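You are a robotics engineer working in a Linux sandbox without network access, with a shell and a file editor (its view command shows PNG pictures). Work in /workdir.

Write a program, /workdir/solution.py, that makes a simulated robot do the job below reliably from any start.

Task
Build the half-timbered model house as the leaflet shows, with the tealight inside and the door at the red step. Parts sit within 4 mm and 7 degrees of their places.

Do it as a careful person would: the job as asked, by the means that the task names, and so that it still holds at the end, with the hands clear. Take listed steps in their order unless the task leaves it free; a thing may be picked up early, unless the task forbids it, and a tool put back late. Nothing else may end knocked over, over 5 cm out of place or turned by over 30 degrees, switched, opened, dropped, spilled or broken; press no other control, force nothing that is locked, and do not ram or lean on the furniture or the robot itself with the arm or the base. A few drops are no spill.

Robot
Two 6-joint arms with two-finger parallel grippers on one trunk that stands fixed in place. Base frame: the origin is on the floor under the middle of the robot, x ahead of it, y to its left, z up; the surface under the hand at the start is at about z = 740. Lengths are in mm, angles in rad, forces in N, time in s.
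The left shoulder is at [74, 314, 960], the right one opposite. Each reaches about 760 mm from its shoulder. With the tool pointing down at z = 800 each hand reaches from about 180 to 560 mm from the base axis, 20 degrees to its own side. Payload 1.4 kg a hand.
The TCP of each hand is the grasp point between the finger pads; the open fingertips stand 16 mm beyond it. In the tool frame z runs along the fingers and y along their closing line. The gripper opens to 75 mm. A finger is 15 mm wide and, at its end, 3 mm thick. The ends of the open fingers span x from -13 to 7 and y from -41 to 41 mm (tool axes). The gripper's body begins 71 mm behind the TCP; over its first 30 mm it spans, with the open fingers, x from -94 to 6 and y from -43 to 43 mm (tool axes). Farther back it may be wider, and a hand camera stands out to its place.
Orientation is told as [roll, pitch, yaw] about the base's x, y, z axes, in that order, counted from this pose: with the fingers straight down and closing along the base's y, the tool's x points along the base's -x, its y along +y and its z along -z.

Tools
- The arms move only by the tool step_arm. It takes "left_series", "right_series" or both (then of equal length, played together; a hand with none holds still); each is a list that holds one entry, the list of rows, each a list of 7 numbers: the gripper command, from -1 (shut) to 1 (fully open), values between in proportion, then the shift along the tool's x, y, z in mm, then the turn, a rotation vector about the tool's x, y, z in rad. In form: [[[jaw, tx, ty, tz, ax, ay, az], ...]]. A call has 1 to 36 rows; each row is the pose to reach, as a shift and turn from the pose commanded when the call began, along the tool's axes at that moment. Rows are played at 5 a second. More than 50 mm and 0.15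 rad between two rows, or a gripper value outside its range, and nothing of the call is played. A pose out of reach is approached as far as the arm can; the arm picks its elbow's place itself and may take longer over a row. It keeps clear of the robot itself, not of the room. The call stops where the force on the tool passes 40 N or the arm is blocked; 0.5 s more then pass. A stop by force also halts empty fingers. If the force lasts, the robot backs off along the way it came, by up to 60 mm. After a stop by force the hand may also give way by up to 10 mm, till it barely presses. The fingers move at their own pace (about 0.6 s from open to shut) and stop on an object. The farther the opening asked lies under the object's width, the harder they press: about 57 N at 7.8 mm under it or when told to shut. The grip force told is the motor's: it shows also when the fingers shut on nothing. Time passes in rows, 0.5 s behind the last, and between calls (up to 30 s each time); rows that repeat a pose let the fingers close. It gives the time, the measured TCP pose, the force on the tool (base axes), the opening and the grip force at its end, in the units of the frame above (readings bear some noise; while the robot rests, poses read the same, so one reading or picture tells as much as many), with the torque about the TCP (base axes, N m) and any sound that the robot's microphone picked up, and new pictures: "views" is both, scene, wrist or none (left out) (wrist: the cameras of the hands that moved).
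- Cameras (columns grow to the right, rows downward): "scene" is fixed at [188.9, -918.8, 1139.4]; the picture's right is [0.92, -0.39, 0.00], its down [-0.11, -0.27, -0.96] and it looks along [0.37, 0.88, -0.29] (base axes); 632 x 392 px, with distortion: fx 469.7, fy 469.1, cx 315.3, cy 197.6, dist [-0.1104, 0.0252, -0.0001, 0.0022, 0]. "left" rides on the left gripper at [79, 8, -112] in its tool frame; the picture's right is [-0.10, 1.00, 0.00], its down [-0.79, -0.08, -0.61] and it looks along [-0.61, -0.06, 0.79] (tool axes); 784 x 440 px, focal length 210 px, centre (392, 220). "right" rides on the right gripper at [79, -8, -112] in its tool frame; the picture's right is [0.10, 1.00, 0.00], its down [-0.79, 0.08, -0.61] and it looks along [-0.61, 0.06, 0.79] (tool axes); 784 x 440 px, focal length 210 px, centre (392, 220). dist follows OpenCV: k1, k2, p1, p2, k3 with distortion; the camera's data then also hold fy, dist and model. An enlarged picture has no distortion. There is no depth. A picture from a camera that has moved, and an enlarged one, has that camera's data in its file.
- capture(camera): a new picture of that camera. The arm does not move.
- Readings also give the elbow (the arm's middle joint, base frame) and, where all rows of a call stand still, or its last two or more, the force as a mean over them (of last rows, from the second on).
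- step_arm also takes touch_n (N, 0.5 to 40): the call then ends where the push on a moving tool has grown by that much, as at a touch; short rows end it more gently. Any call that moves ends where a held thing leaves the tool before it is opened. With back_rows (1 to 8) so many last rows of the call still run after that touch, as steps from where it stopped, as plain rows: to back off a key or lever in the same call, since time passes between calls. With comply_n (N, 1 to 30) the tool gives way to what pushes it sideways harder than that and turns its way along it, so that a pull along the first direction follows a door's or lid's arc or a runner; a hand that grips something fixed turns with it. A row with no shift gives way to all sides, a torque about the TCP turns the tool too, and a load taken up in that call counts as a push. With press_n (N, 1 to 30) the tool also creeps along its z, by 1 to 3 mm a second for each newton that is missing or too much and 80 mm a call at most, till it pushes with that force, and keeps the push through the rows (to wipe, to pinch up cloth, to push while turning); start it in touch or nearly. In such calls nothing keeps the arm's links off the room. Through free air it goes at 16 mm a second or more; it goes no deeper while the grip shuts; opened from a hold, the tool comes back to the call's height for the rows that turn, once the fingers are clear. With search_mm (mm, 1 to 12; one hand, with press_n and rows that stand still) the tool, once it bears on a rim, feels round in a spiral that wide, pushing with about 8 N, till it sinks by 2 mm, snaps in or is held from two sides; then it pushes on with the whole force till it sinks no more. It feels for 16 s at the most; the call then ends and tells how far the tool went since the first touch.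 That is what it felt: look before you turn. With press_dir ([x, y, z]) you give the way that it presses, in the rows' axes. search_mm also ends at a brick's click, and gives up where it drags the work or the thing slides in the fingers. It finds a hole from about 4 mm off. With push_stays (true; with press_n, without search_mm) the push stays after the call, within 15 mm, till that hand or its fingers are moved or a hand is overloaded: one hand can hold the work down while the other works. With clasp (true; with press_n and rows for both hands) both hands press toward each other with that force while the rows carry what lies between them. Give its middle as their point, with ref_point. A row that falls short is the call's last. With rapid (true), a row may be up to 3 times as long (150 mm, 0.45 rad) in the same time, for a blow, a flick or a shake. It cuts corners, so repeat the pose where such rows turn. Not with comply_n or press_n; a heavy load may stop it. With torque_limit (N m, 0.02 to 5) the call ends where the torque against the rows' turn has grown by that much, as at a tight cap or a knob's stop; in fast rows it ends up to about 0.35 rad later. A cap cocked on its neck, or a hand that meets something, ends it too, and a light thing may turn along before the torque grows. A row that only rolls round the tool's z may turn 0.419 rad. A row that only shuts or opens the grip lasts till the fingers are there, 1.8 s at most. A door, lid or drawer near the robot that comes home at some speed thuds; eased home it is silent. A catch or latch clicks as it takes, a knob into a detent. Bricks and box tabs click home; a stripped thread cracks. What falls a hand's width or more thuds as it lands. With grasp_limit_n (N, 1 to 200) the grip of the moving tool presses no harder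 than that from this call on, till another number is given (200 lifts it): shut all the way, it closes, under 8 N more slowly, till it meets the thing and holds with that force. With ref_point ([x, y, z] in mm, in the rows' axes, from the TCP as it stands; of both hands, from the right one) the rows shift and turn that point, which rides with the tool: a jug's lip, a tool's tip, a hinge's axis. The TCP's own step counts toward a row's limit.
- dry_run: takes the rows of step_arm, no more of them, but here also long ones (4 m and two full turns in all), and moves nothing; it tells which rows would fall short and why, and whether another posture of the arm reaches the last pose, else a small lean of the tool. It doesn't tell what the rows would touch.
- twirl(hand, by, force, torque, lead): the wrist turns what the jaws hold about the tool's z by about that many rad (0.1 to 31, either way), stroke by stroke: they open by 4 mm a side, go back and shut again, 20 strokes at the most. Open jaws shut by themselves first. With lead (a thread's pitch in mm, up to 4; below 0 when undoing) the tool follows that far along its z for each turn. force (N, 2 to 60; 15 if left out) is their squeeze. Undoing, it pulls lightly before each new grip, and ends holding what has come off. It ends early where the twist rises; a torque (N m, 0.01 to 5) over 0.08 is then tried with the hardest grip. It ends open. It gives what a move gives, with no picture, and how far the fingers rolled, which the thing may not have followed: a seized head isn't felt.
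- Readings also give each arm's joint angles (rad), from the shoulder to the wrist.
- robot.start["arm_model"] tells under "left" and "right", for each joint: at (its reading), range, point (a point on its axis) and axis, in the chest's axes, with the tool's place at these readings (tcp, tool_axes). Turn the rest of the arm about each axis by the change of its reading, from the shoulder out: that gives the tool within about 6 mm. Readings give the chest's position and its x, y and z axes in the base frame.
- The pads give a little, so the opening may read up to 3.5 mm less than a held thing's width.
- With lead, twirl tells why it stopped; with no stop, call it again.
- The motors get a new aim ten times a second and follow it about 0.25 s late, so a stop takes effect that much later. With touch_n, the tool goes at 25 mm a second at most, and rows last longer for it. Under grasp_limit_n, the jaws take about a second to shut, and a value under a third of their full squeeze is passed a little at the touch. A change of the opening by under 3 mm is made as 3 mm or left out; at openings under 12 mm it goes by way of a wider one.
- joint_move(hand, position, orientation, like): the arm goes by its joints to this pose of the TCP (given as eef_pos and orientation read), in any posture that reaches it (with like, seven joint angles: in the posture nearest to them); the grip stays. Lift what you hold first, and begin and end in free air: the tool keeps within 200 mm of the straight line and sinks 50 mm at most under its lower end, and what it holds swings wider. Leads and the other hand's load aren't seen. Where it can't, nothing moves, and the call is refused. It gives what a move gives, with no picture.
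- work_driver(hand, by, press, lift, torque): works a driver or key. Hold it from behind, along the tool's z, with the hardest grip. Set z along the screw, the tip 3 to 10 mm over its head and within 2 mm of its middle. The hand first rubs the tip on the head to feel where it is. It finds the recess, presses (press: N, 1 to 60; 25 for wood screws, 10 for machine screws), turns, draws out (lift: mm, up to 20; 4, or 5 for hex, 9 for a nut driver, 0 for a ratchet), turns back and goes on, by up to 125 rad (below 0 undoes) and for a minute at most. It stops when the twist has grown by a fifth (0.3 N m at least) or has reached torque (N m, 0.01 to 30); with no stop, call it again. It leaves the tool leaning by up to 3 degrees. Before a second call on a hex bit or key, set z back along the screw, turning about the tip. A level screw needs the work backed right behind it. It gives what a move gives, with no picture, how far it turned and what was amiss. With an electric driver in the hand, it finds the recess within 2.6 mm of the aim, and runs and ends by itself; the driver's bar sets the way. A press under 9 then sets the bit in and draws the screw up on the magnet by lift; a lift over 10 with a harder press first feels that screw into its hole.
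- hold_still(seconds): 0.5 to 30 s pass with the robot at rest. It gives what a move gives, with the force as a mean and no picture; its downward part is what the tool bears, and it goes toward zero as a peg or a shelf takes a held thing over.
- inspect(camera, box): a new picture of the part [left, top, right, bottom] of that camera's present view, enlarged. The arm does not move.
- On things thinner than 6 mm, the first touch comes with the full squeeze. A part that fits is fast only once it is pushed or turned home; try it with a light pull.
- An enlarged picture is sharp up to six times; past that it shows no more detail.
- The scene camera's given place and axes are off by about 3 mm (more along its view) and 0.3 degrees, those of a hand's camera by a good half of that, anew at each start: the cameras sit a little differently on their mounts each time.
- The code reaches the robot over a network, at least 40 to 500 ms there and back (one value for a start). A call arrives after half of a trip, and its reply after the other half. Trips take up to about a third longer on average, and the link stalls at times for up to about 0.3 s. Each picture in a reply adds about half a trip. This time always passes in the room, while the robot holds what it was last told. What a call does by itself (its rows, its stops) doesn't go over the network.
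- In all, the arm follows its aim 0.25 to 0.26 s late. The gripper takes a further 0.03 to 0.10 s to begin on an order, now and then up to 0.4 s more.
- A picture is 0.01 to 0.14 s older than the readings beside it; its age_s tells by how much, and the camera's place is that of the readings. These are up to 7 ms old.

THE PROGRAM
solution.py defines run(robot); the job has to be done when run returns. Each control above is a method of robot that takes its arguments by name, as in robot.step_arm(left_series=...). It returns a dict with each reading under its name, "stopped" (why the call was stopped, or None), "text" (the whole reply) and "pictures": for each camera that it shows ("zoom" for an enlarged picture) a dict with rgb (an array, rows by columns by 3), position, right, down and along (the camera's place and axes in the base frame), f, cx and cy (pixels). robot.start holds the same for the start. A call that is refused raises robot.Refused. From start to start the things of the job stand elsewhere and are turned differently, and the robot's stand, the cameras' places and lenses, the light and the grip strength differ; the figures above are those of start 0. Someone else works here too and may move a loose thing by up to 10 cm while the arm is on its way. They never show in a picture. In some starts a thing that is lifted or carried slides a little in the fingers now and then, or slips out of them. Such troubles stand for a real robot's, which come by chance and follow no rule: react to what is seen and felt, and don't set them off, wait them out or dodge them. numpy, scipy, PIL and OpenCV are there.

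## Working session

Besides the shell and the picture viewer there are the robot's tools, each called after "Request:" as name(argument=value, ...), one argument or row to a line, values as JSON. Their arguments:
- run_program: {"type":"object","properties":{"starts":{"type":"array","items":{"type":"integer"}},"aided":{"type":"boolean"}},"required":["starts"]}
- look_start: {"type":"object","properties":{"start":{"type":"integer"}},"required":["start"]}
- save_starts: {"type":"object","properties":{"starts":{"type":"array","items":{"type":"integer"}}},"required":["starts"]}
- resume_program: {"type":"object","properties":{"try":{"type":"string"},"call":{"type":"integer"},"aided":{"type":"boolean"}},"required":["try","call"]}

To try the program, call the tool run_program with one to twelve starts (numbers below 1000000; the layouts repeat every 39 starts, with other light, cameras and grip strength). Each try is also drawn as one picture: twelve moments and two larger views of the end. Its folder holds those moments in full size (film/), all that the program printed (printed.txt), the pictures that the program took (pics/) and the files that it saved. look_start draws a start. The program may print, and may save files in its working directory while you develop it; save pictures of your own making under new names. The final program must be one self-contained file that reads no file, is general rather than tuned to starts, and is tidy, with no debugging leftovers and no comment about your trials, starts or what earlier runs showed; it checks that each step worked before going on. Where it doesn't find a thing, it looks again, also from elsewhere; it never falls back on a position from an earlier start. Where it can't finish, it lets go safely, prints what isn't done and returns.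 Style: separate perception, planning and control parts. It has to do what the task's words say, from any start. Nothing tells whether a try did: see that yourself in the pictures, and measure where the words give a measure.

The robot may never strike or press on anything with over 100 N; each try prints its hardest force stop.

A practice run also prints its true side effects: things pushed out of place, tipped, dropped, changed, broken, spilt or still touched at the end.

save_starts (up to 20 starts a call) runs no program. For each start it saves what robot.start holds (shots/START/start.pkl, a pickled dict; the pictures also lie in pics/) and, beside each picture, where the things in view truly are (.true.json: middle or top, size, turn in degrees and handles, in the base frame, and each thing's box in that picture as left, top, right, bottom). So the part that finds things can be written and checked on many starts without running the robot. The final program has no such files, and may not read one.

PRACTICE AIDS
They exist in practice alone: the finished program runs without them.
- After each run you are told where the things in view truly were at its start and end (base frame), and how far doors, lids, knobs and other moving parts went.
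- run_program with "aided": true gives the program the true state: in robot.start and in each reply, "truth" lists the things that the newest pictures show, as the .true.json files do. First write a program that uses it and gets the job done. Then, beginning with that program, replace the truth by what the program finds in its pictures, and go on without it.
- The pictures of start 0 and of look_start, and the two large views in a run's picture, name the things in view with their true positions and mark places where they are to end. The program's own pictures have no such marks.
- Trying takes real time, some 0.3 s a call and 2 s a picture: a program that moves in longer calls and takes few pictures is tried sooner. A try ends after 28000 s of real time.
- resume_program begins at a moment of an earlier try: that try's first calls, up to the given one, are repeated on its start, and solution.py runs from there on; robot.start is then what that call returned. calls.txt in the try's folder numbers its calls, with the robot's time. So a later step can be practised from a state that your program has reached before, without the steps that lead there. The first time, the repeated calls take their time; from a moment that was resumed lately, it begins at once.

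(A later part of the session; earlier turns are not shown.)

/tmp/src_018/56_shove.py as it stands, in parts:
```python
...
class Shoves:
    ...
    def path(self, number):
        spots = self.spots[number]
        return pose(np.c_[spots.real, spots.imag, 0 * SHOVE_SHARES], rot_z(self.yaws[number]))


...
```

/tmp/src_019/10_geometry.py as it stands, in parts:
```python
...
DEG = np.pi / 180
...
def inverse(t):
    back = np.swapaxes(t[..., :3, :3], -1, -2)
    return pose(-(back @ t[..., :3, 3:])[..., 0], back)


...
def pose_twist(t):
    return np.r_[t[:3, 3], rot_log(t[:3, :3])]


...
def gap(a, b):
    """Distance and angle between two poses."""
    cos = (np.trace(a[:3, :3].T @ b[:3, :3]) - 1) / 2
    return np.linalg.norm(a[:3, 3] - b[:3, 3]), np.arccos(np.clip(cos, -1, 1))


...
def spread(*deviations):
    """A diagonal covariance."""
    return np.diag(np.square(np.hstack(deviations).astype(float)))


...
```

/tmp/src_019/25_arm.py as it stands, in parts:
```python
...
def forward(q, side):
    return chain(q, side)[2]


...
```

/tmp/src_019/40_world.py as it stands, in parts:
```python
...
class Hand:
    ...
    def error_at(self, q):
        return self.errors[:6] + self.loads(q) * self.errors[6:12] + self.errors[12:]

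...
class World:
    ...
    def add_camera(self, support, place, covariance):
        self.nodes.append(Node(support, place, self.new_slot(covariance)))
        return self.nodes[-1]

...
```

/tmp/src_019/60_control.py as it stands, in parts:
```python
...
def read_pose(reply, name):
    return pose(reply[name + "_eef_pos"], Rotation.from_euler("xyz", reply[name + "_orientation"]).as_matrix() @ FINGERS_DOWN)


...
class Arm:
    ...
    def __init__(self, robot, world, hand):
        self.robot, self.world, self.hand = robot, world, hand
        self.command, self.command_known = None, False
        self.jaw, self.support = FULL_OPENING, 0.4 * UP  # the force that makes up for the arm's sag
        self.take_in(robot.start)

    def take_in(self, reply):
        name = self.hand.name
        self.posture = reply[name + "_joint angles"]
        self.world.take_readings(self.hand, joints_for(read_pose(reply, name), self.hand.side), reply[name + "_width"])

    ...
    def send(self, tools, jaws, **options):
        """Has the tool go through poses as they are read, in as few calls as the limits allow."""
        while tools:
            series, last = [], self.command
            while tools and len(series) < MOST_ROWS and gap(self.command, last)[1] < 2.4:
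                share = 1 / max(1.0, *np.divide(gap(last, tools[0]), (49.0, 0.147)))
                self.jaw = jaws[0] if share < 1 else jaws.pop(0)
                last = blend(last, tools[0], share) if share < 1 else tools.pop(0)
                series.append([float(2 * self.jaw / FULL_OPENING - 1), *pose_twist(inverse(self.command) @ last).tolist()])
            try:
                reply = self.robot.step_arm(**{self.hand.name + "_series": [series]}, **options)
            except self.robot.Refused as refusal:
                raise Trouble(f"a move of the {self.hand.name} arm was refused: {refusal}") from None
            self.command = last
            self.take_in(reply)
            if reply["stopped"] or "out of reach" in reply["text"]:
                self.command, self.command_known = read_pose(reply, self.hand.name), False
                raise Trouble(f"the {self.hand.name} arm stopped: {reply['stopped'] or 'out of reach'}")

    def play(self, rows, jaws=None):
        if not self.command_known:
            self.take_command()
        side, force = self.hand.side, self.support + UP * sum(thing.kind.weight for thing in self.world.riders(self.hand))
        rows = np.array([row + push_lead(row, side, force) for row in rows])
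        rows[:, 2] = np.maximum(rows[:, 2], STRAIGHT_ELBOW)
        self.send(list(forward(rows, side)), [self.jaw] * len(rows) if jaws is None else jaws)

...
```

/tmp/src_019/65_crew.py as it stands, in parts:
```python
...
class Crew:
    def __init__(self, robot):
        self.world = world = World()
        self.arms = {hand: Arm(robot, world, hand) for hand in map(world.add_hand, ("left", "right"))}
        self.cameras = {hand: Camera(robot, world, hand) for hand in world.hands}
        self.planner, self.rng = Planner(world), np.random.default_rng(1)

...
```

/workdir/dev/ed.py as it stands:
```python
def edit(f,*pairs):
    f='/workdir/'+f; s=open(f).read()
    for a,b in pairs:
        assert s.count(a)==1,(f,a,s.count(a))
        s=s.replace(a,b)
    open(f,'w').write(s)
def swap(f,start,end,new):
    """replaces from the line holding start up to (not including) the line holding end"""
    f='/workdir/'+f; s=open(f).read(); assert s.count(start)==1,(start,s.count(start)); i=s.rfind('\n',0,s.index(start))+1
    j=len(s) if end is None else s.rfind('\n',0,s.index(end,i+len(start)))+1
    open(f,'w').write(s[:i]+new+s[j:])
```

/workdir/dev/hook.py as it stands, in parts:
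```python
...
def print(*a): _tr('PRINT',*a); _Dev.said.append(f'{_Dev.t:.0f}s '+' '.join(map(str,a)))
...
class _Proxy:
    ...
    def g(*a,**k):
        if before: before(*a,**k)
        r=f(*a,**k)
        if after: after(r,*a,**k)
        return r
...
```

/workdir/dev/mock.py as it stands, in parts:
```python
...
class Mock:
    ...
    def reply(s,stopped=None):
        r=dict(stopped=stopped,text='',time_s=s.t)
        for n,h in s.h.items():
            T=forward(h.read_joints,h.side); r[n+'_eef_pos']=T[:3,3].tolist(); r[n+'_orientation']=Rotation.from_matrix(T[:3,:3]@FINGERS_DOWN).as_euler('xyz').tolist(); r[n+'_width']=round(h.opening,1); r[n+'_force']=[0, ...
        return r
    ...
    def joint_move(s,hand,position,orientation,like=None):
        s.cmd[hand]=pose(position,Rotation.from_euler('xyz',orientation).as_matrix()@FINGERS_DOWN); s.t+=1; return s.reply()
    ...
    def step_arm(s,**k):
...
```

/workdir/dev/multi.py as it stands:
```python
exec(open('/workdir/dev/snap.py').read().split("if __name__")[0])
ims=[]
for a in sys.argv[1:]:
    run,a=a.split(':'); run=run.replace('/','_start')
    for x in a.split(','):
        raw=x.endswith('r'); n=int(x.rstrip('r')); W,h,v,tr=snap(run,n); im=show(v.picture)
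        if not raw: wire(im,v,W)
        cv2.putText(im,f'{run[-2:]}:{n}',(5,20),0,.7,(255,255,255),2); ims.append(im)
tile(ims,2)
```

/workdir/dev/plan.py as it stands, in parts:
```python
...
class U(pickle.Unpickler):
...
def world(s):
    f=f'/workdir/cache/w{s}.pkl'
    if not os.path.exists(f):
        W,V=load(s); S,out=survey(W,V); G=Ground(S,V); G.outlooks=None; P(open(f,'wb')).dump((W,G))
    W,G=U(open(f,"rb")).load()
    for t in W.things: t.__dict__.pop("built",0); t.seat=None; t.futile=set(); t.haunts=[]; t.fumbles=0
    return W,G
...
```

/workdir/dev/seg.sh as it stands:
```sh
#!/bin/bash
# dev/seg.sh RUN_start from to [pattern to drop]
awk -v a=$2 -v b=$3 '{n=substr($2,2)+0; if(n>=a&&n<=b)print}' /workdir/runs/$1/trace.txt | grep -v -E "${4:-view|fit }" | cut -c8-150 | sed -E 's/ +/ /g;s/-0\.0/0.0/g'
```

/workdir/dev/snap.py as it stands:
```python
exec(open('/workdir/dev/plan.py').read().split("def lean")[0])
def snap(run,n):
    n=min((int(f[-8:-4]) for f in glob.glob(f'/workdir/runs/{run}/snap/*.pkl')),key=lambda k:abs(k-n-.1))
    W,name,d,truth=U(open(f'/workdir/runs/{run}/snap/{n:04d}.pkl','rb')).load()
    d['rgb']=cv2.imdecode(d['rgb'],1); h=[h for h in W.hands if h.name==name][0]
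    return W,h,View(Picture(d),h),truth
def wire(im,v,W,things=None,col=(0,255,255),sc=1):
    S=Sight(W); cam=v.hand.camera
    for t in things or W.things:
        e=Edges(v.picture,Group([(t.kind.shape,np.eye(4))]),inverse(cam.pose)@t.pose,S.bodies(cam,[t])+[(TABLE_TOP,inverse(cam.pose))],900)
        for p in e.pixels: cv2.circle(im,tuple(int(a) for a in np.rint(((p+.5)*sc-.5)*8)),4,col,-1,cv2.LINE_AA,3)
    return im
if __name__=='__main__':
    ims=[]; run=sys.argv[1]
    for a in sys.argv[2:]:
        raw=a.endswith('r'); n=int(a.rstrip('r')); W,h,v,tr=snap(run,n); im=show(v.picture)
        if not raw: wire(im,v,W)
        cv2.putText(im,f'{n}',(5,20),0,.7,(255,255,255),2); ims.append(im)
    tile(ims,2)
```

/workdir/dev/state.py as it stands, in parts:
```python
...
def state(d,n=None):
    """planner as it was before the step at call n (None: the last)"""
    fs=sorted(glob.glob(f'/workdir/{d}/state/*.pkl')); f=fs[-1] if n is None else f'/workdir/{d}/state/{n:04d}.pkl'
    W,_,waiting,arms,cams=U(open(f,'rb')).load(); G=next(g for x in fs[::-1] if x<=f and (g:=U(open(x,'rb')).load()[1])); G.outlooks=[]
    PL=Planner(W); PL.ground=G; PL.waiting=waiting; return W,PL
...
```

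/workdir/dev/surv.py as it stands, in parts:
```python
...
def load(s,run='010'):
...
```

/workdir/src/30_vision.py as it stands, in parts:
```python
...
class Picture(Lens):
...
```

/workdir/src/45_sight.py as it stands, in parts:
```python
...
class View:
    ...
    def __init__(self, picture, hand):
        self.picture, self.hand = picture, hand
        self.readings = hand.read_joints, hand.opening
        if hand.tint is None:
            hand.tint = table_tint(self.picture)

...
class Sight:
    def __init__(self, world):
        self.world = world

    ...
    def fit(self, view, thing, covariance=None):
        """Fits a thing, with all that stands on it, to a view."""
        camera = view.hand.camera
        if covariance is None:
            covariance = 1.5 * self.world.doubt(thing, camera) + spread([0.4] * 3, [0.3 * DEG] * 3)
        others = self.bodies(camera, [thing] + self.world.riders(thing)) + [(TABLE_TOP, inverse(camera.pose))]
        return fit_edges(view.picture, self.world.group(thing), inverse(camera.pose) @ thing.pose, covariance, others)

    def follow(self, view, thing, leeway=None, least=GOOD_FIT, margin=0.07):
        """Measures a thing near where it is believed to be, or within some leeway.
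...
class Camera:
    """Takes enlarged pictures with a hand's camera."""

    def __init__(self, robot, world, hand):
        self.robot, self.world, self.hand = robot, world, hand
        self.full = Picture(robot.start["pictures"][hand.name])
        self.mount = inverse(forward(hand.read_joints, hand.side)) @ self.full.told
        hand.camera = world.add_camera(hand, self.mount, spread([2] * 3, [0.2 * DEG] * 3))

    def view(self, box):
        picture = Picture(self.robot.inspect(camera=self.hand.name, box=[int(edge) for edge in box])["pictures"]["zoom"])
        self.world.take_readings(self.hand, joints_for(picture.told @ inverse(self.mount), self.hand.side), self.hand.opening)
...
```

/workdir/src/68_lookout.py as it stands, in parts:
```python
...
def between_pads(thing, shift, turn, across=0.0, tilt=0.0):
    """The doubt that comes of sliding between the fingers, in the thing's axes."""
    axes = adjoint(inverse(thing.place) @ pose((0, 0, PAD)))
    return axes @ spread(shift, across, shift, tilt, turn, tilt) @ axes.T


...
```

```bash
cd /workdir && cat > /tmp/t1.py <<'EOF'
exec(open('/workdir/dev/state.py').read())
np.set_printoptions(precision=3,suppress=True,linewidth=200)
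C=pickle.load(open('/workdir/runs/019_start80/calls.pkl','rb'))
for c in C[551:580]:
    r=c['reply']
    if c['name']=='inspect':
        W,h,d,_=U(open(f'/workdir/runs/019_start80/snap/{c["n"]:04d}.pkl','rb')).load()
        hand=[x for x in W.hands if x.name==h][0]
        print(c['n'],'inspect',h,'age',d.get('age_s'),'q',hand.read_joints, 'err',hand.error_at(hand.read_joints)/DEG)
    else:
        print(c['n'],c['name'],c.get('side'),len(c['args'].get(c.get('side','')+'_series',[[]])[0]),r['time_s'],'cmd-read',(c['command']-c['read'])*1000 if 'command' in c else '', np.array(r['left_joint angles']),r['left_force'])
print(C[554]['reply']['text'])
EOF
python /tmp/t1.py
```

```text
552 step_arm right 14 1001.8 cmd-read [ -0.511  -6.427   2.797  -0.999 -12.432 -10.985] [-0.38   0.173  0.     1.559  1.176  0.881 -0.599] [0.2, -0.2, 0.1]
553 step_arm left 14 1005.3 cmd-read [ 2.302  8.55   5.648 -7.713 -1.193 -1.555] [ 0.234  1.278  0.     0.691  0.365  0.867 -0.614] [-8.1, 2.5, 1.1]
554 inspect left age 0.101 q [ 0.234  1.286  0.673  0.367  0.867 -0.615] err [-2.433  0.546  0.083  4.006 -0.195 -1.558]
555 step_arm left 5 1007.4 cmd-read [ 3.846 -8.895 -2.501 -4.72  -0.642  2.661] [ 0.239  1.44   0.     0.511  0.415  0.86  -0.611] [-4.7, 1.5, -1.1]
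556 inspect left age 0.107 q [ 0.239  1.449  0.489  0.426  0.861 -0.611] err [-2.513  0.391  0.023  3.817 -0.057 -1.906]
557 step_arm left 4 1009.2 cmd-read [  2.3   -18.41  -10.222  -5.183   3.546  -2.168] [ 0.239  1.415  0.     0.49   0.48   0.857 -0.609] [7.1, -0.8, -2.0]
558 inspect left age 0.107 q [ 0.24   1.424  0.466  0.484  0.857 -0.608] err [-2.511  0.426  0.04   3.834 -0.043 -1.892]
559 inspect right age 0.105 q [-0.391  0.43   1.489  1.294  0.808 -0.73 ] err [ 2.256 -0.183 -0.168 -1.432 -0.008 -3.4  ]
560 step_arm left 2 1012.3 cmd-read [  0.053 -41.047  19.687 -20.377   5.008   0.587] [ 0.237  1.33   0.     0.679  0.375  0.864 -0.602] [8.5, -2.0, -1.6]
561 inspect left age 0.094 q [ 0.239  1.341  0.664  0.381  0.864 -0.603] err [-2.507  0.444  0.071  3.85  -0.033 -1.879]
562 inspect left age 0.106 q [ 0.239  1.314  0.676  0.36   0.864 -0.603] err [-2.507  0.456  0.075  3.87  -0.038 -1.878]
563 inspect right age 0.113 q [-0.391  0.429  1.488  1.294  0.808 -0.73 ] err [ 2.252 -0.236 -0.218 -1.443 -0.229 -3.457]
564 step_arm left 2 1016.2 cmd-read [ 0.439 -6.012 -8.335 -2.716 -1.019  2.786] [ 0.236  1.302  0.     0.689  0.365  0.871 -0.604] [-5.1, 0.9, 0.0]
565 inspect left age 0.097 q [ 0.236  1.307  0.677  0.367  0.87  -0.605] err [-2.5    0.465  0.082  3.874 -0.033 -1.872]
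566 step_arm left 5 1018.5 cmd-read [-0.043  9.825  4.973 -6.745 -4.877  0.306] [ 0.236  1.396  0.     0.553  0.394  0.864 -0.607] [-8.2, 1.1, 1.3]
567 inspect left age 0.096 q [ 0.236  1.404  0.532  0.4    0.864 -0.608] err [-2.481  0.413  0.024  3.808  0.143 -2.047]
568 step_arm left 9 1021.4 cmd-read [  0.76   -1.933  16.5   -13.385  -2.386  -2.322] [ 0.232  1.44   0.     0.499  0.4    0.864 -0.606] [-8.5, 1.0, 1.1]
569 step_arm left 8 1023.6 cmd-read [ -1.77  -19.576  19.423 -10.08   -0.918  -1.333] [ 0.236  1.461  0.     0.492  0.403  0.862 -0.607] [3.0, -0.4, -0.7]
570 step_arm left 2 1025.0 cmd-read [-0.949  4.397 -9.039 -5.077 -3.007  0.971] [ 0.234  1.44   0.     0.517  0.4    0.864 -0.609] [-7.9, 0.9, 0.7]
571 step_arm left 5 1026.6 cmd-read [ -0.542 -15.223   9.28   -3.107  -3.616  -1.866] [ 0.234  1.41   0.     0.501  0.438  0.862 -0.607] [3.8, -0.9, -0.4]
572 step_arm left 15 1030.3 cmd-read [  5.184  -0.113  29.978 -15.418   7.434   3.715] [ 0.667 -0.204  0.     2.234  0.068  1.78   0.187] [0.3, -0.7, 1.4]
573 inspect left age 0.094 q [ 0.668 -0.202  2.229  0.063  1.78   0.186] err [-2.422  0.115  0.04   4.107 -0.131 -1.823]
574 inspect left age 0.104 q [ 0.667 -0.202  2.246  0.064  1.78   0.186] err [-2.423  0.112  0.04   4.099 -0.132 -1.823]
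575 inspect right age 0.121 q [-0.391  0.43   1.487  1.295  0.808 -0.73 ] err [ 1.86  -0.315 -0.424 -1.536 -0.228 -3.295]
576 step_arm left 2 1033.8 cmd-read [  0.96   -2.391   5.775 -22.918   2.318  -0.64 ] [ 0.667 -0.195  0.     2.258  0.065  1.775  0.187] [-1.1, 0.2, -1.1]
577 inspect left age 0.106 q [ 0.667 -0.193  2.254  0.061  1.775  0.187] err [-2.564  0.157  0.003  3.963 -0.093 -2.256]
578 inspect right age 0.117 q [-0.391  0.43   1.487  1.295  0.807 -0.73 ] err [ 1.899 -0.315 -0.368 -1.445 -0.194 -3.501]
579 step_arm left 10 1038.4 cmd-read [ -0.232  -5.793   2.19  -17.593   1.651   1.54 ] [ 0.674 -0.173  0.     2.342 -0.049  1.792  0.187] [-0.2, -0.2, -0.2]
580 inspect left age 0.094 q [ 0.673 -0.173  2.34  -0.053  1.791  0.186] err [-2.624  0.297  0.129  3.747 -0.157 -2.248]
time_s: 1007.4
left_eef_pos: [677.3, 58.2, 778.5]
left_orientation: [0.033, -0.996, -1.167]
left_force: [-4.7, 1.5, -1.1]
left_moment: [-0.03, -0.04, 0.0]
left_width: 74.5
left_grasp_force: 0.0
left_joint angles: [0.239, 1.44, 0.0, 0.511, 0.415, 0.86, -0.611]
left_elbow: [333.9, 232.8, 993.9]
right_eef_pos: [402.1, -339.0, 961.8]
right_orientation: [0.665, -0.414, 0.163]
right_force: [0.9, 0.2, 0.2]
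right_moment: [-0.02, 0.01, -0.03]
right_width: 74.5
right_grasp_force: 0.1
right_joint angles: [-0.389, 0.428, 0.0, 1.491, 1.299, 0.808, -0.728]
right_elbow: [179.9, -349.1, 1200.1]
left joints allow a turn about the tool's z of: [1.396, -0.175]
chest position: [-0.0, 0.1, 959.8]
chest axes: [[1.0, 0.0, 0.0], [0.0, 1.0, 0.0], [0.0, 0.0, 1.0]]
stops so far: 1
```

```bash
cd /workdir && cat > /tmp/t1.py <<'EOF'
exec(open('/workdir/dev/state.py').read())
np.set_printoptions(precision=2,suppress=True,linewidth=200)
import re
for s in (80,81,43,59,85,70,52,74,84):
    d=f'/workdir/runs/019_start{s}'; C=pickle.load(open(d+'/calls.pkl','rb')); last={}; out=[]; lat=[]; prev=None
    for c in C:
        r=c['reply']
        if c['name']=='inspect':
            f=f'{d}/snap/{c["n"]:04d}.pkl'
            if not os.path.exists(f): continue
            W,h,p,_=U(open(f,'rb')).load(); hand=[x for x in W.hands if x.name==h][0]
            T=forward(hand.read_joints,hand.side)
            if h in last and last[h][1]: g=gap(T,last[h][0]); out.append((c['n'],g[0],g[1]/DEG,p['age_s'],last[h][2]))
            last[h]=(T,False,0)
        else:
            h=c['args'].get('hand') or [k[:-7] for k in c['args'] if k.endswith('_series')][0]
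            for k in ('left','right'): last[k]=(read_pose(r,k),k==h,len(c['args'].get(h+'_series',[[]])[0]))
    o=np.array(out); print(s,len(o),'age %.2f'%o[:,3].mean(),'mm pct',np.percentile(o[:,1],[25,50,75,90,97,100]),'deg',np.percentile(o[:,2],[50,75,90,97,100]))
EOF
python /tmp/t1.py
```

```text
80 161 age 0.11 mm pct [0.46 0.64 0.8  1.15 1.9  3.25] deg [0.08 0.1  0.12 0.18 0.51]
81 168 age 0.03 mm pct [0.39 0.56 0.84 1.08 1.32 2.09] deg [0.07 0.09 0.12 0.16 0.37]
43 164 age 0.10 mm pct [0.42 0.69 0.98 1.23 1.59 5.83] deg [0.11 0.15 0.17 0.2  0.75]
59 155 age 0.03 mm pct [0.46 0.62 0.87 1.06 1.55 2.22] deg [0.16 0.19 0.23 0.26 0.29]
85 150 age 0.03 mm pct [0.39 0.59 0.9  1.17 1.54 4.73] deg [0.13 0.16 0.18 0.23 0.59]
70 186 age 0.04 mm pct [0.43 0.61 0.76 0.92 1.06 1.97] deg [0.11 0.14 0.16 0.21 0.31]
52 131 age 0.04 mm pct [0.4  0.58 0.79 1.09 1.23 1.79] deg [0.08 0.11 0.13 0.17 0.31]
74 147 age 0.03 mm pct [0.36 0.5  0.83 1.27 1.66 2.09] deg [0.14 0.18 0.22 0.26 0.3 ]
84 143 age 0.04 mm pct [0.27 0.41 0.6  0.74 1.14 1.85] deg [0.09 0.12 0.15 0.19 0.27]
```

```bash
cd /workdir && cat > /tmp/t1.py <<'EOF'
exec(open('/workdir/dev/state.py').read())
np.set_printoptions(precision=2,suppress=True,linewidth=200)
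for run,s in [('019',s) for s in (80,81,43,59,85,70,52,74,84,65)]+[('018',s) for s in (40,41,42,44,45,48,50,51)]:
    d=f'/workdir/runs/{run}_start{s}'; C=pickle.load(open(d+'/calls.pkl','rb')); last=None; out=[]; still=[]; pv=None; dt=[]
    for c in C:
        r=c['reply']
        if c['name']!='step_arm': continue
        h=[k[:-7] for k in c['args'] if k.endswith('_series')][0]; n=len(c['args'][h+'_series'][0])
        if pv:
            ph,pr,pn,ppv=pv
            if ph!=h: g=gap(read_pose(r,ph),read_pose(pr,ph)); out.append((g[0],g[1]/DEG))
            else:
                o='left' if h=='right' else 'right'
                if ppv==h: still.append(gap(read_pose(r,o),read_pose(pr,o))[0])
                if pn==c['n']-1: dt.append(r['time_s']-pr['time_s']-0.2*n-0.5)
        pv=(h,r,c['n'],pv[0] if pv else None)
    o=np.array(out); print(s,len(o),'lat %.2f'%np.percentile(dt,20),'after-move mm',np.percentile(o[:,0],[10,25,50,75,90,100]),'still',np.percentile(still,[50,90,99]))
EOF
python /tmp/t1.py
```

```text
80 37 lat 0.10 after-move mm [0.1  0.14 0.24 0.3  0.5  1.14] still [0.1  0.17 0.37]
81 23 lat 0.10 after-move mm [0.1  0.14 0.2  0.36 0.46 0.71] still [0.   0.17 0.33]
43 43 lat 0.10 after-move mm [0.1  0.14 0.2  0.24 0.35 1.02] still [0.1  0.19 0.43]
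59 28 lat 0.20 after-move mm [0.1  0.14 0.2  0.31 0.58 1.08] still [0.1  0.2  0.31]
85 41 lat 0.20 after-move mm [0.1  0.14 0.22 0.3  0.46 1.  ] still [0.1  0.2  0.42]
70 45 lat 0.10 after-move mm [0.1  0.14 0.22 0.3  0.69 1.89] still [0.1  0.17 0.41]
52 29 lat 0.20 after-move mm [0.14 0.17 0.22 0.33 0.48 0.84] still [0.1  0.14 0.42]
74 39 lat 0.40 after-move mm [0.1  0.14 0.3  0.56 0.73 1.01] still [0.1  0.2  0.51]
84 29 lat 0.30 after-move mm [0.1  0.14 0.22 0.32 0.54 0.84] still [0.1  0.14 0.39]
65 57 lat 0.20 after-move mm [0.12 0.14 0.22 0.32 0.41 0.66] still [0.   0.14 0.37]
40 41 lat 0.20 after-move mm [0.1  0.14 0.22 0.3  0.42 0.85] still [0.1  0.17 0.33]
41 33 lat 0.20 after-move mm [0.11 0.17 0.22 0.37 0.57 1.48] still [0.1  0.18 0.41]
42 14 lat 0.40 after-move mm [0.12 0.19 0.24 0.38 0.64 0.9 ] still [0.1  0.14 0.3 ]
44 55 lat 0.30 after-move mm [0.1  0.12 0.2  0.3  0.4  0.64] still [0.1  0.22 0.48]
45 25 lat 0.20 after-move mm [0.12 0.14 0.24 0.33 0.41 0.55] still [0.   0.17 0.29]
48 31 lat 0.00 after-move mm [0.1  0.12 0.17 0.29 0.37 0.99] still [0.1  0.17 0.37]
50 37 lat 0.20 after-move mm [0.1  0.1  0.14 0.2  0.35 0.86] still [0.1  0.14 0.32]
51 59 lat 0.30 after-move mm [0.14 0.14 0.22 0.33 0.41 0.7 ] still [0.1  0.14 0.38]
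```

```bash
cd /workdir && cat > /tmp/t1.py <<'EOF'
exec(open('/workdir/dev/state.py').read())
np.set_printoptions(precision=2,suppress=True,linewidth=200)
rows=[]
for run,s in [('019',s) for s in (80,81,43,59,85,70,52,74,84,65)]:
    d=f'/workdir/runs/{run}_start{s}'; C=pickle.load(open(d+'/calls.pkl','rb')); prev=None; out=[]
    for c in C:
        r=c['reply']
        if c['name']=='inspect' and prev is not None and prev['name']=='step_arm':
            f=f'{d}/snap/{c["n"]:04d}.pkl'
            if os.path.exists(f):
                W,h,p,_=U(open(f,'rb')).load(); hand=[x for x in W.hands if x.name==h][0]
                if prev.get('side')==h:
                    T=forward(hand.read_joints,hand.side); P=read_pose(prev['reply'],h)
                    out.append((s,c['n'],hand.side,*pose_twist(inverse(P)@T)[:3],hand.read_joints[1],hand.read_joints[2],np.linalg.norm(prev['reply'][h+'_force']),len(prev['args'][h+'_series'][0]),'press' in prev))
        prev=c
    o=np.array(out,float)
    for sd in (-1,1): m=o[:,2]==sd; o[m,3:6]-=np.median(o[m,3:6],0)
    rows.append(o)
o=np.vstack(rows); g=np.linalg.norm(o[:,3:6],axis=1); np.save('/tmp/osc.npy',o)
print(np.percentile(g,[25,50,75,90,95,99]))
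for lo,hi in ((-1,0),(0,.4),(.4,.8),(.8,1.1),(1.1,1.3),(1.3,2)):
    m=(o[:,6]>lo)&(o[:,6]<hi); print('J2',lo,hi,m.sum(),np.percentile(g[m],[50,75,90,97]),'F',np.percentile(o[m,8],[50,75,90,97]))
for k in np.argsort(-g)[:40]: print(o[k,[0,1]].astype(int),'%.1f'%g[k],o[k,6:])
EOF
python /tmp/t1.py
```

```text
[0.29 0.43 0.6  0.81 1.07 1.74]
J2 -1 0 43 [0.34 0.49 0.6  0.7 ] F [1.35 1.9  3.53 4.63]
J2 0 0.4 435 [0.4  0.55 0.72 0.87] F [1.33 1.98 2.72 3.57]
J2 0.4 0.8 639 [0.42 0.58 0.77 1.09] F [1.59 2.41 3.36 4.56]
J2 0.8 1.1 310 [0.48 0.69 1.01 1.38] F [2.7  4.22 5.64 8.72]
J2 1.1 1.3 125 [0.51 0.72 1.28 1.99] F [2.92 4.94 6.99 8.21]
J2 1.3 2 29 [0.72 1.07 1.99 3.74] F [4.75 6.28 8.26 8.88]
[ 43 418] 5.7 [1.14 0.66 7.09 6.   0.  ]
[ 85 586] 4.2 [1.34 0.51 6.52 4.   0.  ]
[ 80 561] 3.7 [1.34 0.66 8.88 2.   0.  ]
[ 85 428] 2.8 [ 1.02  0.78  5.42 17.    0.  ]
[  65 1312] 2.6 [1.36 0.67 8.24 5.   0.  ]
[  65 1372] 2.5 [0.48 1.04 4.68 5.   0.  ]
[ 81 680] 2.2 [1.29 0.73 5.94 5.   0.  ]
[85 46] 2.2 [ 1.2   0.65  5.91 13.    0.  ]
[ 80 498] 2.2 [0.73 0.94 7.04 6.   0.  ]
[ 74 555] 2.1 [1.24 0.84 2.29 5.   0.  ]
[59 97] 2.0 [1.12 1.01 7.92 5.   0.  ]
[ 59 539] 1.9 [ 1.17  0.83  1.26 17.    0.  ]
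[ 80 567] 1.8 [1.4  0.53 8.37 5.   0.  ]
[65 64] 1.8 [1.12 0.89 6.44 5.   0.  ]
[ 80 558] 1.8 [1.42 0.47 7.42 4.   0.  ]
[ 59 632] 1.7 [ 1.1   1.09  3.32 22.    0.  ]
[84 46] 1.7 [ 0.66  1.64  3.77 15.    0.  ]
[ 65 943] 1.7 [ 0.76  1.29  5.99 18.    0.  ]
[81 86] 1.7 [0.22 1.89 2.22 7.   0.  ]
[ 70 774] 1.7 [1.31 0.79 7.55 5.   0.  ]
[70 21] 1.6 [1.06 0.98 2.2  7.   0.  ]
[ 85 230] 1.6 [0.9  0.86 5.26 6.   0.  ]
[ 52 335] 1.6 [0.46 1.9  2.11 6.   0.  ]
[ 59 536] 1.5 [0.84 0.63 7.8  6.   0.  ]
[ 65 129] 1.5 [1.09 0.92 6.72 5.   0.  ]
[ 59 326] 1.5 [1.11 0.62 7.16 9.   0.  ]
[ 81 233] 1.5 [ 0.27  1.73  3.15 14.    1.  ]
[ 80 556] 1.5 [1.45 0.49 5.05 5.   0.  ]
[ 43 571] 1.5 [ 0.84  0.76  5.64 22.    0.  ]
[ 80 573] 1.5 [-0.2   2.23  1.59 15.    0.  ]
[ 52 314] 1.5 [ 0.65  1.2   4.65 14.    1.  ]
[43 96] 1.4 [0.8  1.3  1.82 5.   0.  ]
[ 74 538] 1.4 [ 1.11  1.1   6.88 15.    0.  ]
[ 85 314] 1.4 [ 0.65  1.2   4.7  14.    1.  ]
[ 84 546] 1.4 [1.05 1.04 6.89 6.   0.  ]
[ 59 663] 1.4 [ 1.1   1.14  1.71 11.    0.  ]
[ 74 333] 1.4 [0.73 1.22 2.87 5.   0.  ]
[ 74 188] 1.4 [0.64 1.33 2.52 6.   0.  ]
[ 59 218] 1.4 [ 0.77  1.17  0.36 18.    0.  ]
[ 70 683] 1.4 [ 1.22  0.83  7.66 16.    0.  ]
```

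```bash
cd /workdir && grep -n "hold_still" dev/*.py | head; grep -l "hold_still" runs/0*/calls.txt | head -n 3; dev/seg.sh 019_start81 503 524 "view" | cut -c1-140 | head -n 64; dev/seg.sh 019_start70 30 50 | cut -c1-140;  python dev/multi.py 019/81:512,513,515,516 | tail -n 5
```

```text
runs/009_start0/calls.txt
runs/009_start1/calls.txt
runs/009_start2/calls.txt
c503 fit gable q0.79 n499 [-2.9 -2.3 -0.7][0.2 0.1 1.8] wide
c503 fit gable q0.76 n469 [6.8 2.1 -1.6][0.4 -1.1 1.7] 
c503 FOUND gable (762,-391,740 y82) up [0.0 0.0 1.0]
c503 TAKE gable right (762,-391,740 y82) cost 1.8 lean 60 slack 0 grip [0.0 0.0 50.0] cpu 163
c504 travel right 4 [710 -383 818] w 32.0
c505 fit gable q0.66 n662 [-0.6 -1.0 0.0][0.4 -1.0 0.7] 
c505 fit gable q0.68 n646 [-0.6 -0.2 -1.0][0.5 -1.0 0.7] wide
c506 glide miss [1.6 1.9 3.8] w 32.0
c507 fit gable q0.45 n680 [-0.9 -1.0 0.9][0.2 1.1 -1.3] 
c507 fit gable q0.65 n679 [3.2 -3.0 0.2][0.2 -1.5 1.6] wide
c508 settle miss [0.5 0.8 1.1] [0.1 -0.1 0.0] sag [-0.1 0.0 0.4]
c509 jaw 0 -> 7.4 grip 54.2
c510 glide miss [1.6 0.5 0.5] w 7.4
c510 SET gable (362,-28,858 y107) cost 0.3 lean 60 
c511 travel right 3 [359 -28 947] w 7.4
c512 fit plinth q0.69 n311 [-1.5 -1.1 -0.2][0.2 0.1 -0.6] 
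c512 fit plinth q0.68 n309 [-1.6 -1.1 -0.2][0.2 0.1 -0.6] wide
c512 fit timber frame q0.74 n465 [0.0 -1.1 0.5][-0.1 -0.1 -0.1] 
c512 fit gable q0.52 n487 [0.1 -0.1 1.5][-1.4 -0.2 -0.1] 
c512 fit gable q0.51 n488 [0.1 -0.1 1.5][-1.4 -0.2 -0.1] wide
c513 fit plinth q0.72 n222 [1.0 -0.1 -0.8][0.0 0.1 0.0] 
c513 fit timber frame q0.64 n217 [0.3 0.4 -1.3][0.2 -0.8 0.0] 
c513 fit gable q0.18 n586 [0.0 -0.1 -0.8][0.8 -0.3 0.3] 
c513 work [-0.1 -5.2 36.0][-1.4 -0.9 0.2] seat [0.7 0.1] sd [0.36 0.63 0.37 0.20 0.18 0.16]
c514 settle miss [5.5 3.9 8.6] [1.4 -1.3 -0.5] sag [-0.2 -0.2 0.2]
c515 fit plinth q0.61 n215 [0.1 0.6 0.3][0.1 -0.1 0.0] 
c515 fit plinth q0.63 n210 [-0.1 0.8 0.2][0.0 0.0 0.2] wide
c515 fit timber frame q0.68 n562 [-0.1 0.2 0.0][-0.1 0.6 -0.1] 
c515 fit gable q0.50 n538 [-0.1 1.2 -0.6][0.7 -0.2 0.0] 
c515 fit gable q0.49 n572 [-0.1 4.5 -2.4][-0.9 -0.3 -0.1] wide
c515 fit gable q0.50 n538 [-0.1 1.2 -0.6][0.7 -0.2 0.0] 
c515 fit gable q0.51 n536 [-0.2 1.3 -0.7][0.8 -0.1 -0.1] wide
c516 fit plinth q0.70 n225 [1.3 0.2 -0.6][0.0 0.0 0.1] 
c516 fit timber frame q0.67 n211 [0.6 0.4 -0.9][0.1 -0.2 0.3] 
c516 fit gable q0.21 n585 [-0.8 1.1 0.5][0.5 0.4 -0.4] 
c517 glide miss [0.9 -0.9 1.3] w 7.4
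c517 PRINT Setback: the gable doesn't show in the hand.
c517 SET gable (361,-28,858 y107) cost 0.3 lean 59 
c518 travel right 2 [355 -31 943] w 7.4
c519 fit plinth q0.62 n262 [0.4 1.5 0.0][0.1 0.0 0.2] 
c519 fit plinth q0.62 n255 [0.0 1.8 -0.1][0.1 0.1 0.2] wide
c519 fit timber frame q0.64 n468 [0.3 -0.4 0.3][0.0 0.6 -0.1] 
c519 fit gable q0.51 n501 [-0.1 0.7 -0.2][0.1 -0.1 -0.1] 
c519 fit gable q0.52 n537 [-0.2 4.2 -3.9][1.3 0.0 -0.1] wide
c520 fit plinth q0.71 n223 [1.1 0.1 -0.2][0.0 -0.1 0.1] 
c520 fit timber frame q0.67 n202 [0.8 0.2 -0.6][0.1 -0.3 0.3] 
c520 fit gable q0.16 n600 [-0.1 -0.4 0.7][0.7 0.3 -0.1] 
c520 work [-0.7 2.0 30.3][0.3 0.1 0.0] seat [0.9 -0.2] sd [0.28 0.48 0.29 0.16 0.13 0.12]
c521 settle miss [3.8 4.7 8.2] [1.2 -1.2 -0.1] sag [-0.4 -0.3 0.1]
c522 fit plinth q0.61 n199 [-1.4 -1.1 0.0][0.0 -0.1 0.5] 
c522 fit plinth q0.61 n211 [-1.1 -1.3 0.0][0.0 -0.2 0.3] wide
c522 fit timber frame q0.67 n564 [0.1 0.0 0.1][0.0 0.4 -0.2] 
c522 fit gable q0.49 n541 [-0.1 0.8 -0.5][0.3 0.0 0.0] 
c522 fit gable q0.49 n554 [-1.3 3.8 -1.3][-0.3 0.7 -0.7] wide
c522 fit gable q0.49 n541 [-0.1 0.8 -0.5][0.3 0.0 0.0] 
c522 fit gable q0.51 n522 [-0.4 3.6 -3.7][3.9 0.6 0.2] wide
c523 fit plinth q0.72 n233 [1.3 0.3 -0.5][0.0 0.0 0.2] 
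c523 fit timber frame q0.64 n230 [0.6 0.5 -0.7][0.1 0.0 0.4] 
c523 fit gable q0.20 n582 [-0.3 0.0 0.4][0.3 0.3 -0.4] 
c524 glide miss [-0.2 -1.8 0.2] w 7.4
c524 PRINT Setback: the gable doesn't show in the hand.
c524 SET gable (362,-28,858 y107) cost 0.3 lean 59 
c30 push [-7.7 2.2 -1.5] miss [5.8 0.7 2.7] [0 -1 0] F [9.7, -3.7, 1.5]
c31 push [-8.1 2.2 -1.5] miss [6.2 1.2 3.6] [0 -2 0] F [7.9, -2.7, 3.4]
c33 glide miss [1.2 -0.8 0.2] w 0.0
c34 SHOVED (439,-9,740 y3) off [13 -2] -1
c34 SHOVE plinth right (439,-9,740 y3) -> (362,9,740 y-7) lean 10
c35 travel left 3 [339 329 1024] w 75.0
c36 travel right 2 [537 -56 809] w 0.0
c38 glide miss [1.9 -0.1 3.3] w 0.0
c41 settle miss [1.4 0.6 1.1] [0.4 -0.3 0.0] sag [0.0 0.0 0.5]
c42 push [0.0 0.0 -1.5] miss [-2.5 -1.9 -2.5] [-0 0 0] F [2.8, 1.5, 1.4]
c43 STOPPED stopped in row 4 (right hand): the force on the tool passed its limit at 40 N (the readings are from after the stop); the comman
c46 glide miss [-4.6 -1.1 -8.2] w 0.0
c47 SHOVED (441,-9,740 y3) off [79 -18] 10
c47 SHOVE plinth left (441,-9,740 y3) -> (366,-35,740 y12) lean 10
c48 travel right 2 [328 -314 909] w 74.7
c49 travel left 3 [537 56 812] w 0.0
```

View /workdir/v/m.png

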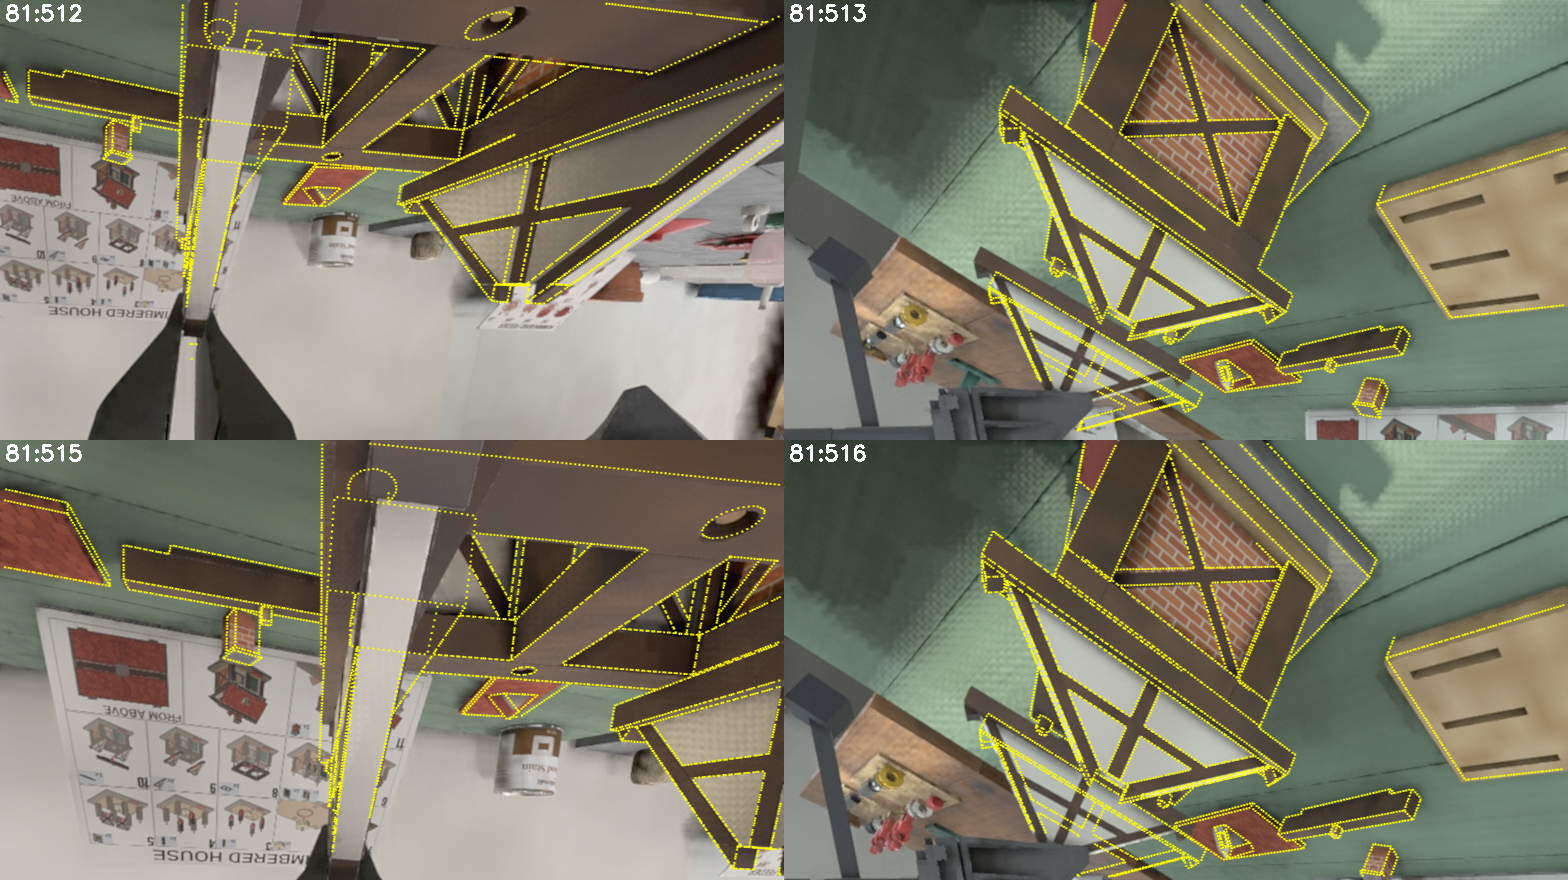

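```bash
cd /workdir && cat > /tmp/e1.py <<'EOF'
exec(open('dev/ed.py').read())
edit('src/45_sight.py',
('''    def __init__(self, robot, world, hand):
        self.robot, self.world, self.hand = robot, world, hand
        self.full = Picture(robot.start["pictures"][hand.name])
        self.mount = inverse(forward(hand.read_joints, hand.side)) @ self.full.told
        hand.camera = world.add_camera(hand, self.mount, spread([2] * 3, [0.2 * DEG] * 3))

    def view(self, box):
''','''    def __init__(self, arm):
        self.arm, self.robot, self.world, self.hand = arm, arm.robot, arm.world, arm.hand
        self.full = Picture(self.robot.start["pictures"][self.hand.name])
        self.mount = inverse(forward(self.hand.read_joints, self.hand.side)) @ self.full.told
        self.hand.camera = self.world.add_camera(self.hand, self.mount, spread([2] * 3, [0.2 * DEG] * 3))

    def view(self, box):
        self.arm.come_to_rest()
'''))
edit('src/65_crew.py',('{hand: Camera(robot, world, hand) for hand in world.hands}','{hand: Camera(arm) for hand, arm in self.arms.items()}'))
edit('src/60_control.py',
('        self.command, self.command_known = None, False\n','        self.command, self.command_known, self.resting = None, False, True\n'),
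('''            self.command = last
''','''            self.command, self.resting = last, False
'''),
('''    def play(self, rows''','''    def come_to_rest(self):
        """Waits till the arm has stopped swinging, since a picture is older than its readings."""
        for _ in range(6):
            if not self.resting:
                before = self.hand.pose
                self.take_in(self.robot.hold_still(seconds=0.5))
                self.resting = gap(before, self.hand.pose)[0] < 1.0

    def play(self, rows'''))
EOF
python /tmp/e1.py; ./build.sh dev/hook.py; grep -n "hold_still" -B2 -A2 runs/009_start0/calls.txt | head -n 12; grep -n "def \|^class" dev/mock.py; cat dev/snap.py | head -n 30
cat > /tmp/t2.py <<'EOF'
exec(open('/workdir/dev/state.py').read())
for n in (513,516,520):
    W,hand,view,truth=snap('019_start81',n); S=Sight(W); t=[t for t in W.things if t.support in W.hands][0]; p=t.place
    for lw in ((4,8),(9,22)):
        r=S.follow(view,t,between_pads(t,lw[0],lw[1]*DEG)); print(n,lw,r,np.round(pose_twist(inverse(p)@t.place)*[1,1,1,57,57,57],1), '%.2f'%S.fit(view,t).quality)
        if r: break
EOF
python /tmp/t2.py
```

```text
1:1 10.7 s hold_still
2-2 18.5 s step_arm
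3-3 19.5 s step_arm
3:exec(open('/workdir/dev/plan.py').read().split("def lean")[0])
4:class Mock:
6:    def __init__(s,n,events={}):
15:    def reply(s,stopped=None):
20:    def render(s,n,box):
49:    def inspect(s,camera,box): s.t+=.4; return dict(pictures=dict(zoom=s.render(camera,np.array(box,float))),text='',stopped=None)
50:    def joint_move(s,hand,position,orientation,like=None):
52:    def seats(s,t):
55:    def let_go(s,n,rest=None):
61:    def step_arm(s,**k):
99:    def _pushed(*a):
exec(open('/workdir/dev/plan.py').read().split("def lean")[0])
def snap(run,n):
    n=min((int(f[-8:-4]) for f in glob.glob(f'/workdir/runs/{run}/snap/*.pkl')),key=lambda k:abs(k-n-.1))
    W,name,d,truth=U(open(f'/workdir/runs/{run}/snap/{n:04d}.pkl','rb')).load()
    d['rgb']=cv2.imdecode(d['rgb'],1); h=[h for h in W.hands if h.name==name][0]
    return W,h,View(Picture(d),h),truth
def wire(im,v,W,things=None,col=(0,255,255),sc=1):
    S=Sight(W); cam=v.hand.camera
    for t in things or W.things:
        e=Edges(v.picture,Group([(t.kind.shape,np.eye(4))]),inverse(cam.pose)@t.pose,S.bodies(cam,[t])+[(TABLE_TOP,inverse(cam.pose))],900)
        for p in e.pixels: cv2.circle(im,tuple(int(a) for a in np.rint(((p+.5)*sc-.5)*8)),4,col,-1,cv2.LINE_AA,3)
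    return im
if __name__=='__main__':
    ims=[]; run=sys.argv[1]
    for a in sys.argv[2:]:
        raw=a.endswith('r'); n=int(a.rstrip('r')); W,h,v,tr=snap(run,n); im=show(v.picture)
        if not raw: wire(im,v,W)
        cv2.putText(im,f'{n}',(5,20),0,.7,(255,255,255),2); ims.append(im)
    tile(ims,2)
513 (4, 8) True [ -0.   14.3 -13.2   2.   -0.1   0. ] 0.72
516 (4, 8) True [ -0.1  14.4 -12.6   1.7   0.1   0. ] 0.73
520 (4, 8) True [ -0.1  13.9 -12.7   1.6   0.    0. ] 0.72
```

```bash
cd /workdir && python - <<'EOF'
exec(open('dev/ed.py').read())
edit('dev/mock.py',("    def joint_move(s,hand","    def hold_still(s,seconds): s.t+=seconds; return s.reply()\n    def joint_move(s,hand"))
EOF
cat dev/all.sh; sed -n 61,125p dev/mock.py | cut -c1-220; cat > solution.py <<'EOF'
import numpy as np
def run(robot):
    z=[1,0,0,0,0,0,0]
    def show(n,r): print(n,r['time_s'],r['left_eef_pos'],r['left_joint angles'])
    show('move',robot.step_arm(left_series=[[[1,-20*k,0,10*k,0,0,0] for k in range(1,7)]]))
    for k in range(2):
        show('hold',robot.hold_still(seconds=0.5))
        show('zero',robot.step_arm(left_series=[[z,z]]))
    show('back',robot.step_arm(left_series=[[[1,20*k,0,-10*k,0,0,0] for k in range(1,7)]]))
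    for k in range(3):
        show('move',robot.step_arm(left_series=[[[1,-20*k,0,10*k,0,0,0] for k in range(1,7)]]))
        show('hold',robot.hold_still(seconds=0.5))
        show('back',robot.step_arm(left_series=[[[1,20*k,0,-10*k,0,0,0] for k in range(1,7)]]))
        show('hold',robot.hold_still(seconds=0.5))
EOF
```

```text
#!/bin/bash
# dev/all.sh N...: planning dry runs, only the notable items
cd /workdir; a=(); b=(); i=0; for s in "$@"; do ((i++%2)) && b+=($s) || a+=($s); done
(python3 dev/plan.py ${a[@]} - > /tmp/pa.txt 2>&1 & python3 dev/plan.py ${b[@]} - > /tmp/pb.txt 2>&1; wait)
cat /tmp/pa.txt /tmp/pb.txt | sort -n | sed -E 's/ [a-z]{2}[LR][0-3]( |$)/ /g;s/ [a-z]{2}[LR][0-3]( |$)/ /g;s/ [a-z]{2}[LR][0-3]( |$)/ /g;s/ [0-9.]+s \|/ |/' | cut -c1-220
        t.support,t.place=None,T if rest is None and T[2,2]<.9 else flat_pose(*T[:2,3],0,yaw_of(T))@(pose((0,0,TABLE_Z+t.kind.stand)) if rest is None else rest)
    def step_arm(s,**k):
        n='left' if 'left_series' in k else 'right'; h=s.h[n]; rows=np.array(k[n+'_series'][0]); assert len(rows)<=36; last=c0=s.cmd[n]
        for r in rows:
            T=c0@twist_pose(r[1:]); d,a=gap(last,T); assert d<=50 and a<=.15 and abs(r[0])<=1,(d,a,r); last=T
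        s.cmd[n]=T; h.read_joints=joints_for(T,h.side)+s.rng.normal(size=6)*.0007; h.read_joints-=push_lead(h.read_joints,h.side,UP*(.3+(s.held[n].kind.weight if n in s.held else 0))); h.update(); s.t+=.8+.2*len(rows); w
        if n in s.held:
            t=s.held[n]; s.moves+=1
            if want>h.opening: s.let_go(n); h.opening=want
            else:
                ev=s.events.get(f'g{s.grabs}m{s.moves}')
                if ev=='slide': t.place=pose((0,0,PAD))@twist_pose(np.array([2,0,3,0,.12,0]))@pose((0,0,-PAD))@t.place
                if ev=='drop':
                    R=[t.kind.lying(r,TABLE_Z) for r in t.kind.falls] or [None]
                    s.let_go(n,R[s.rng.integers(len(R))]); t.place=next(p for k in range(999) if clearance([(t.kind.hull,np.eye(4))],(p:=shifted(t.place,np.r_[s.rng.normal(size=2)*k*2,0]))[None],[Body(o.kind.hull,o.pose)
                low=max([-(inverse(sup.pose@pl)@t.pose)[2,3] for sup,pl in s.seats(t) if gap(t.pose,sup.pose@pl)[0]<40 and gap(t.pose,sup.pose@pl)[1]<.4]+[TABLE_Z-corners_of(t)[:,2].min()])
                if low>0:
                    nr=t.pose[:3,2] if t.pose[2,2]>.5 else UP; Jn=tool_jacobian(h.joints,h.side).T@np.r_[nr,np.cross(t.pose[:3,3]-h.pose[:3,3],nr)]; h.read_joints=h.read_joints+Jn/STIFFNESS*low/(Jn@(Jn/STIFFNESS)); h.upd
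        elif want<1 and h.opening>1:
            h.opening=0; best=None
            for t in s.things:
                T=inverse(h.pose)@t.pose
                if np.linalg.norm(T[:3,3])>130: continue
                for pt,ang,w,_ in t.kind.holds:
                    d=apply(T,pt)-(0,0,PAD); ax=np.array([0,1.,0]) if ang is None else T[:3,:3]@(ang if np.ndim(ang) else [np.cos(ang),np.sin(ang),0])
                    c=np.linalg.norm(d)+8*(1-abs(ax[1]))
                    if c<12 and (best is None or c<best[0]): best=c,t,T,d,ax*np.sign(ax[1]),w
            if best:
                c,t,T,d,ax,w=best; cr=np.cross(ax,[0,1,0]); t.support=h; t.place=shifted(turned_about(T,d+(0,0,PAD),rot_exp(unit(cr)*np.arcsin(np.linalg.norm(cr)))),(0,-d[1],0)); s.held[n]=t; h.opening=w-1.5; s.grabs+=1;
                ev=s.events.get(f'g{s.grabs}')
                if ev: o=s.things[int(ev)]; o.place=shifted(turned_about(o.place,o.place[:3,3],rot_z(.3)),(-30,45,0))
        else: h.opening=want
        return s.reply()
TOP=Shape([block(150,990,-620,730,700,740,TABLE)])
if __name__=='__main__':
    exec(open('/workdir/dev/hook.py').read()); _Dev.snap='snap' in sys.argv
    n=int(sys.argv[1]); os.makedirs(f'/workdir/mock/{n}',exist_ok=True); os.chdir(f'/workdir/mock/{n}')
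    m=Mock(n,dict(a.split('=') for a in sys.argv[2:] if '=' in a))
    _wrap(Builder,'shove',before=lambda b,s:setattr(m,'shoving',s))
    def _pushed(*a):
        t=min((t for t in m.things if t.kind is m.shoving.thing.kind),key=lambda t:gap(t.pose,m.shoving.thing.pose)[0]); P=m.shoving.thing.pose; t.place=P@twist_pose(pose_twist(m.shoving.path[-1])*(1+.1*m.rng.normal(size
    _wrap(Arm,'push',after=_pushed)
    run(m)
    _bi.print('truly on plinth:',sum(t.support is m.plinth for t in m.things))
```

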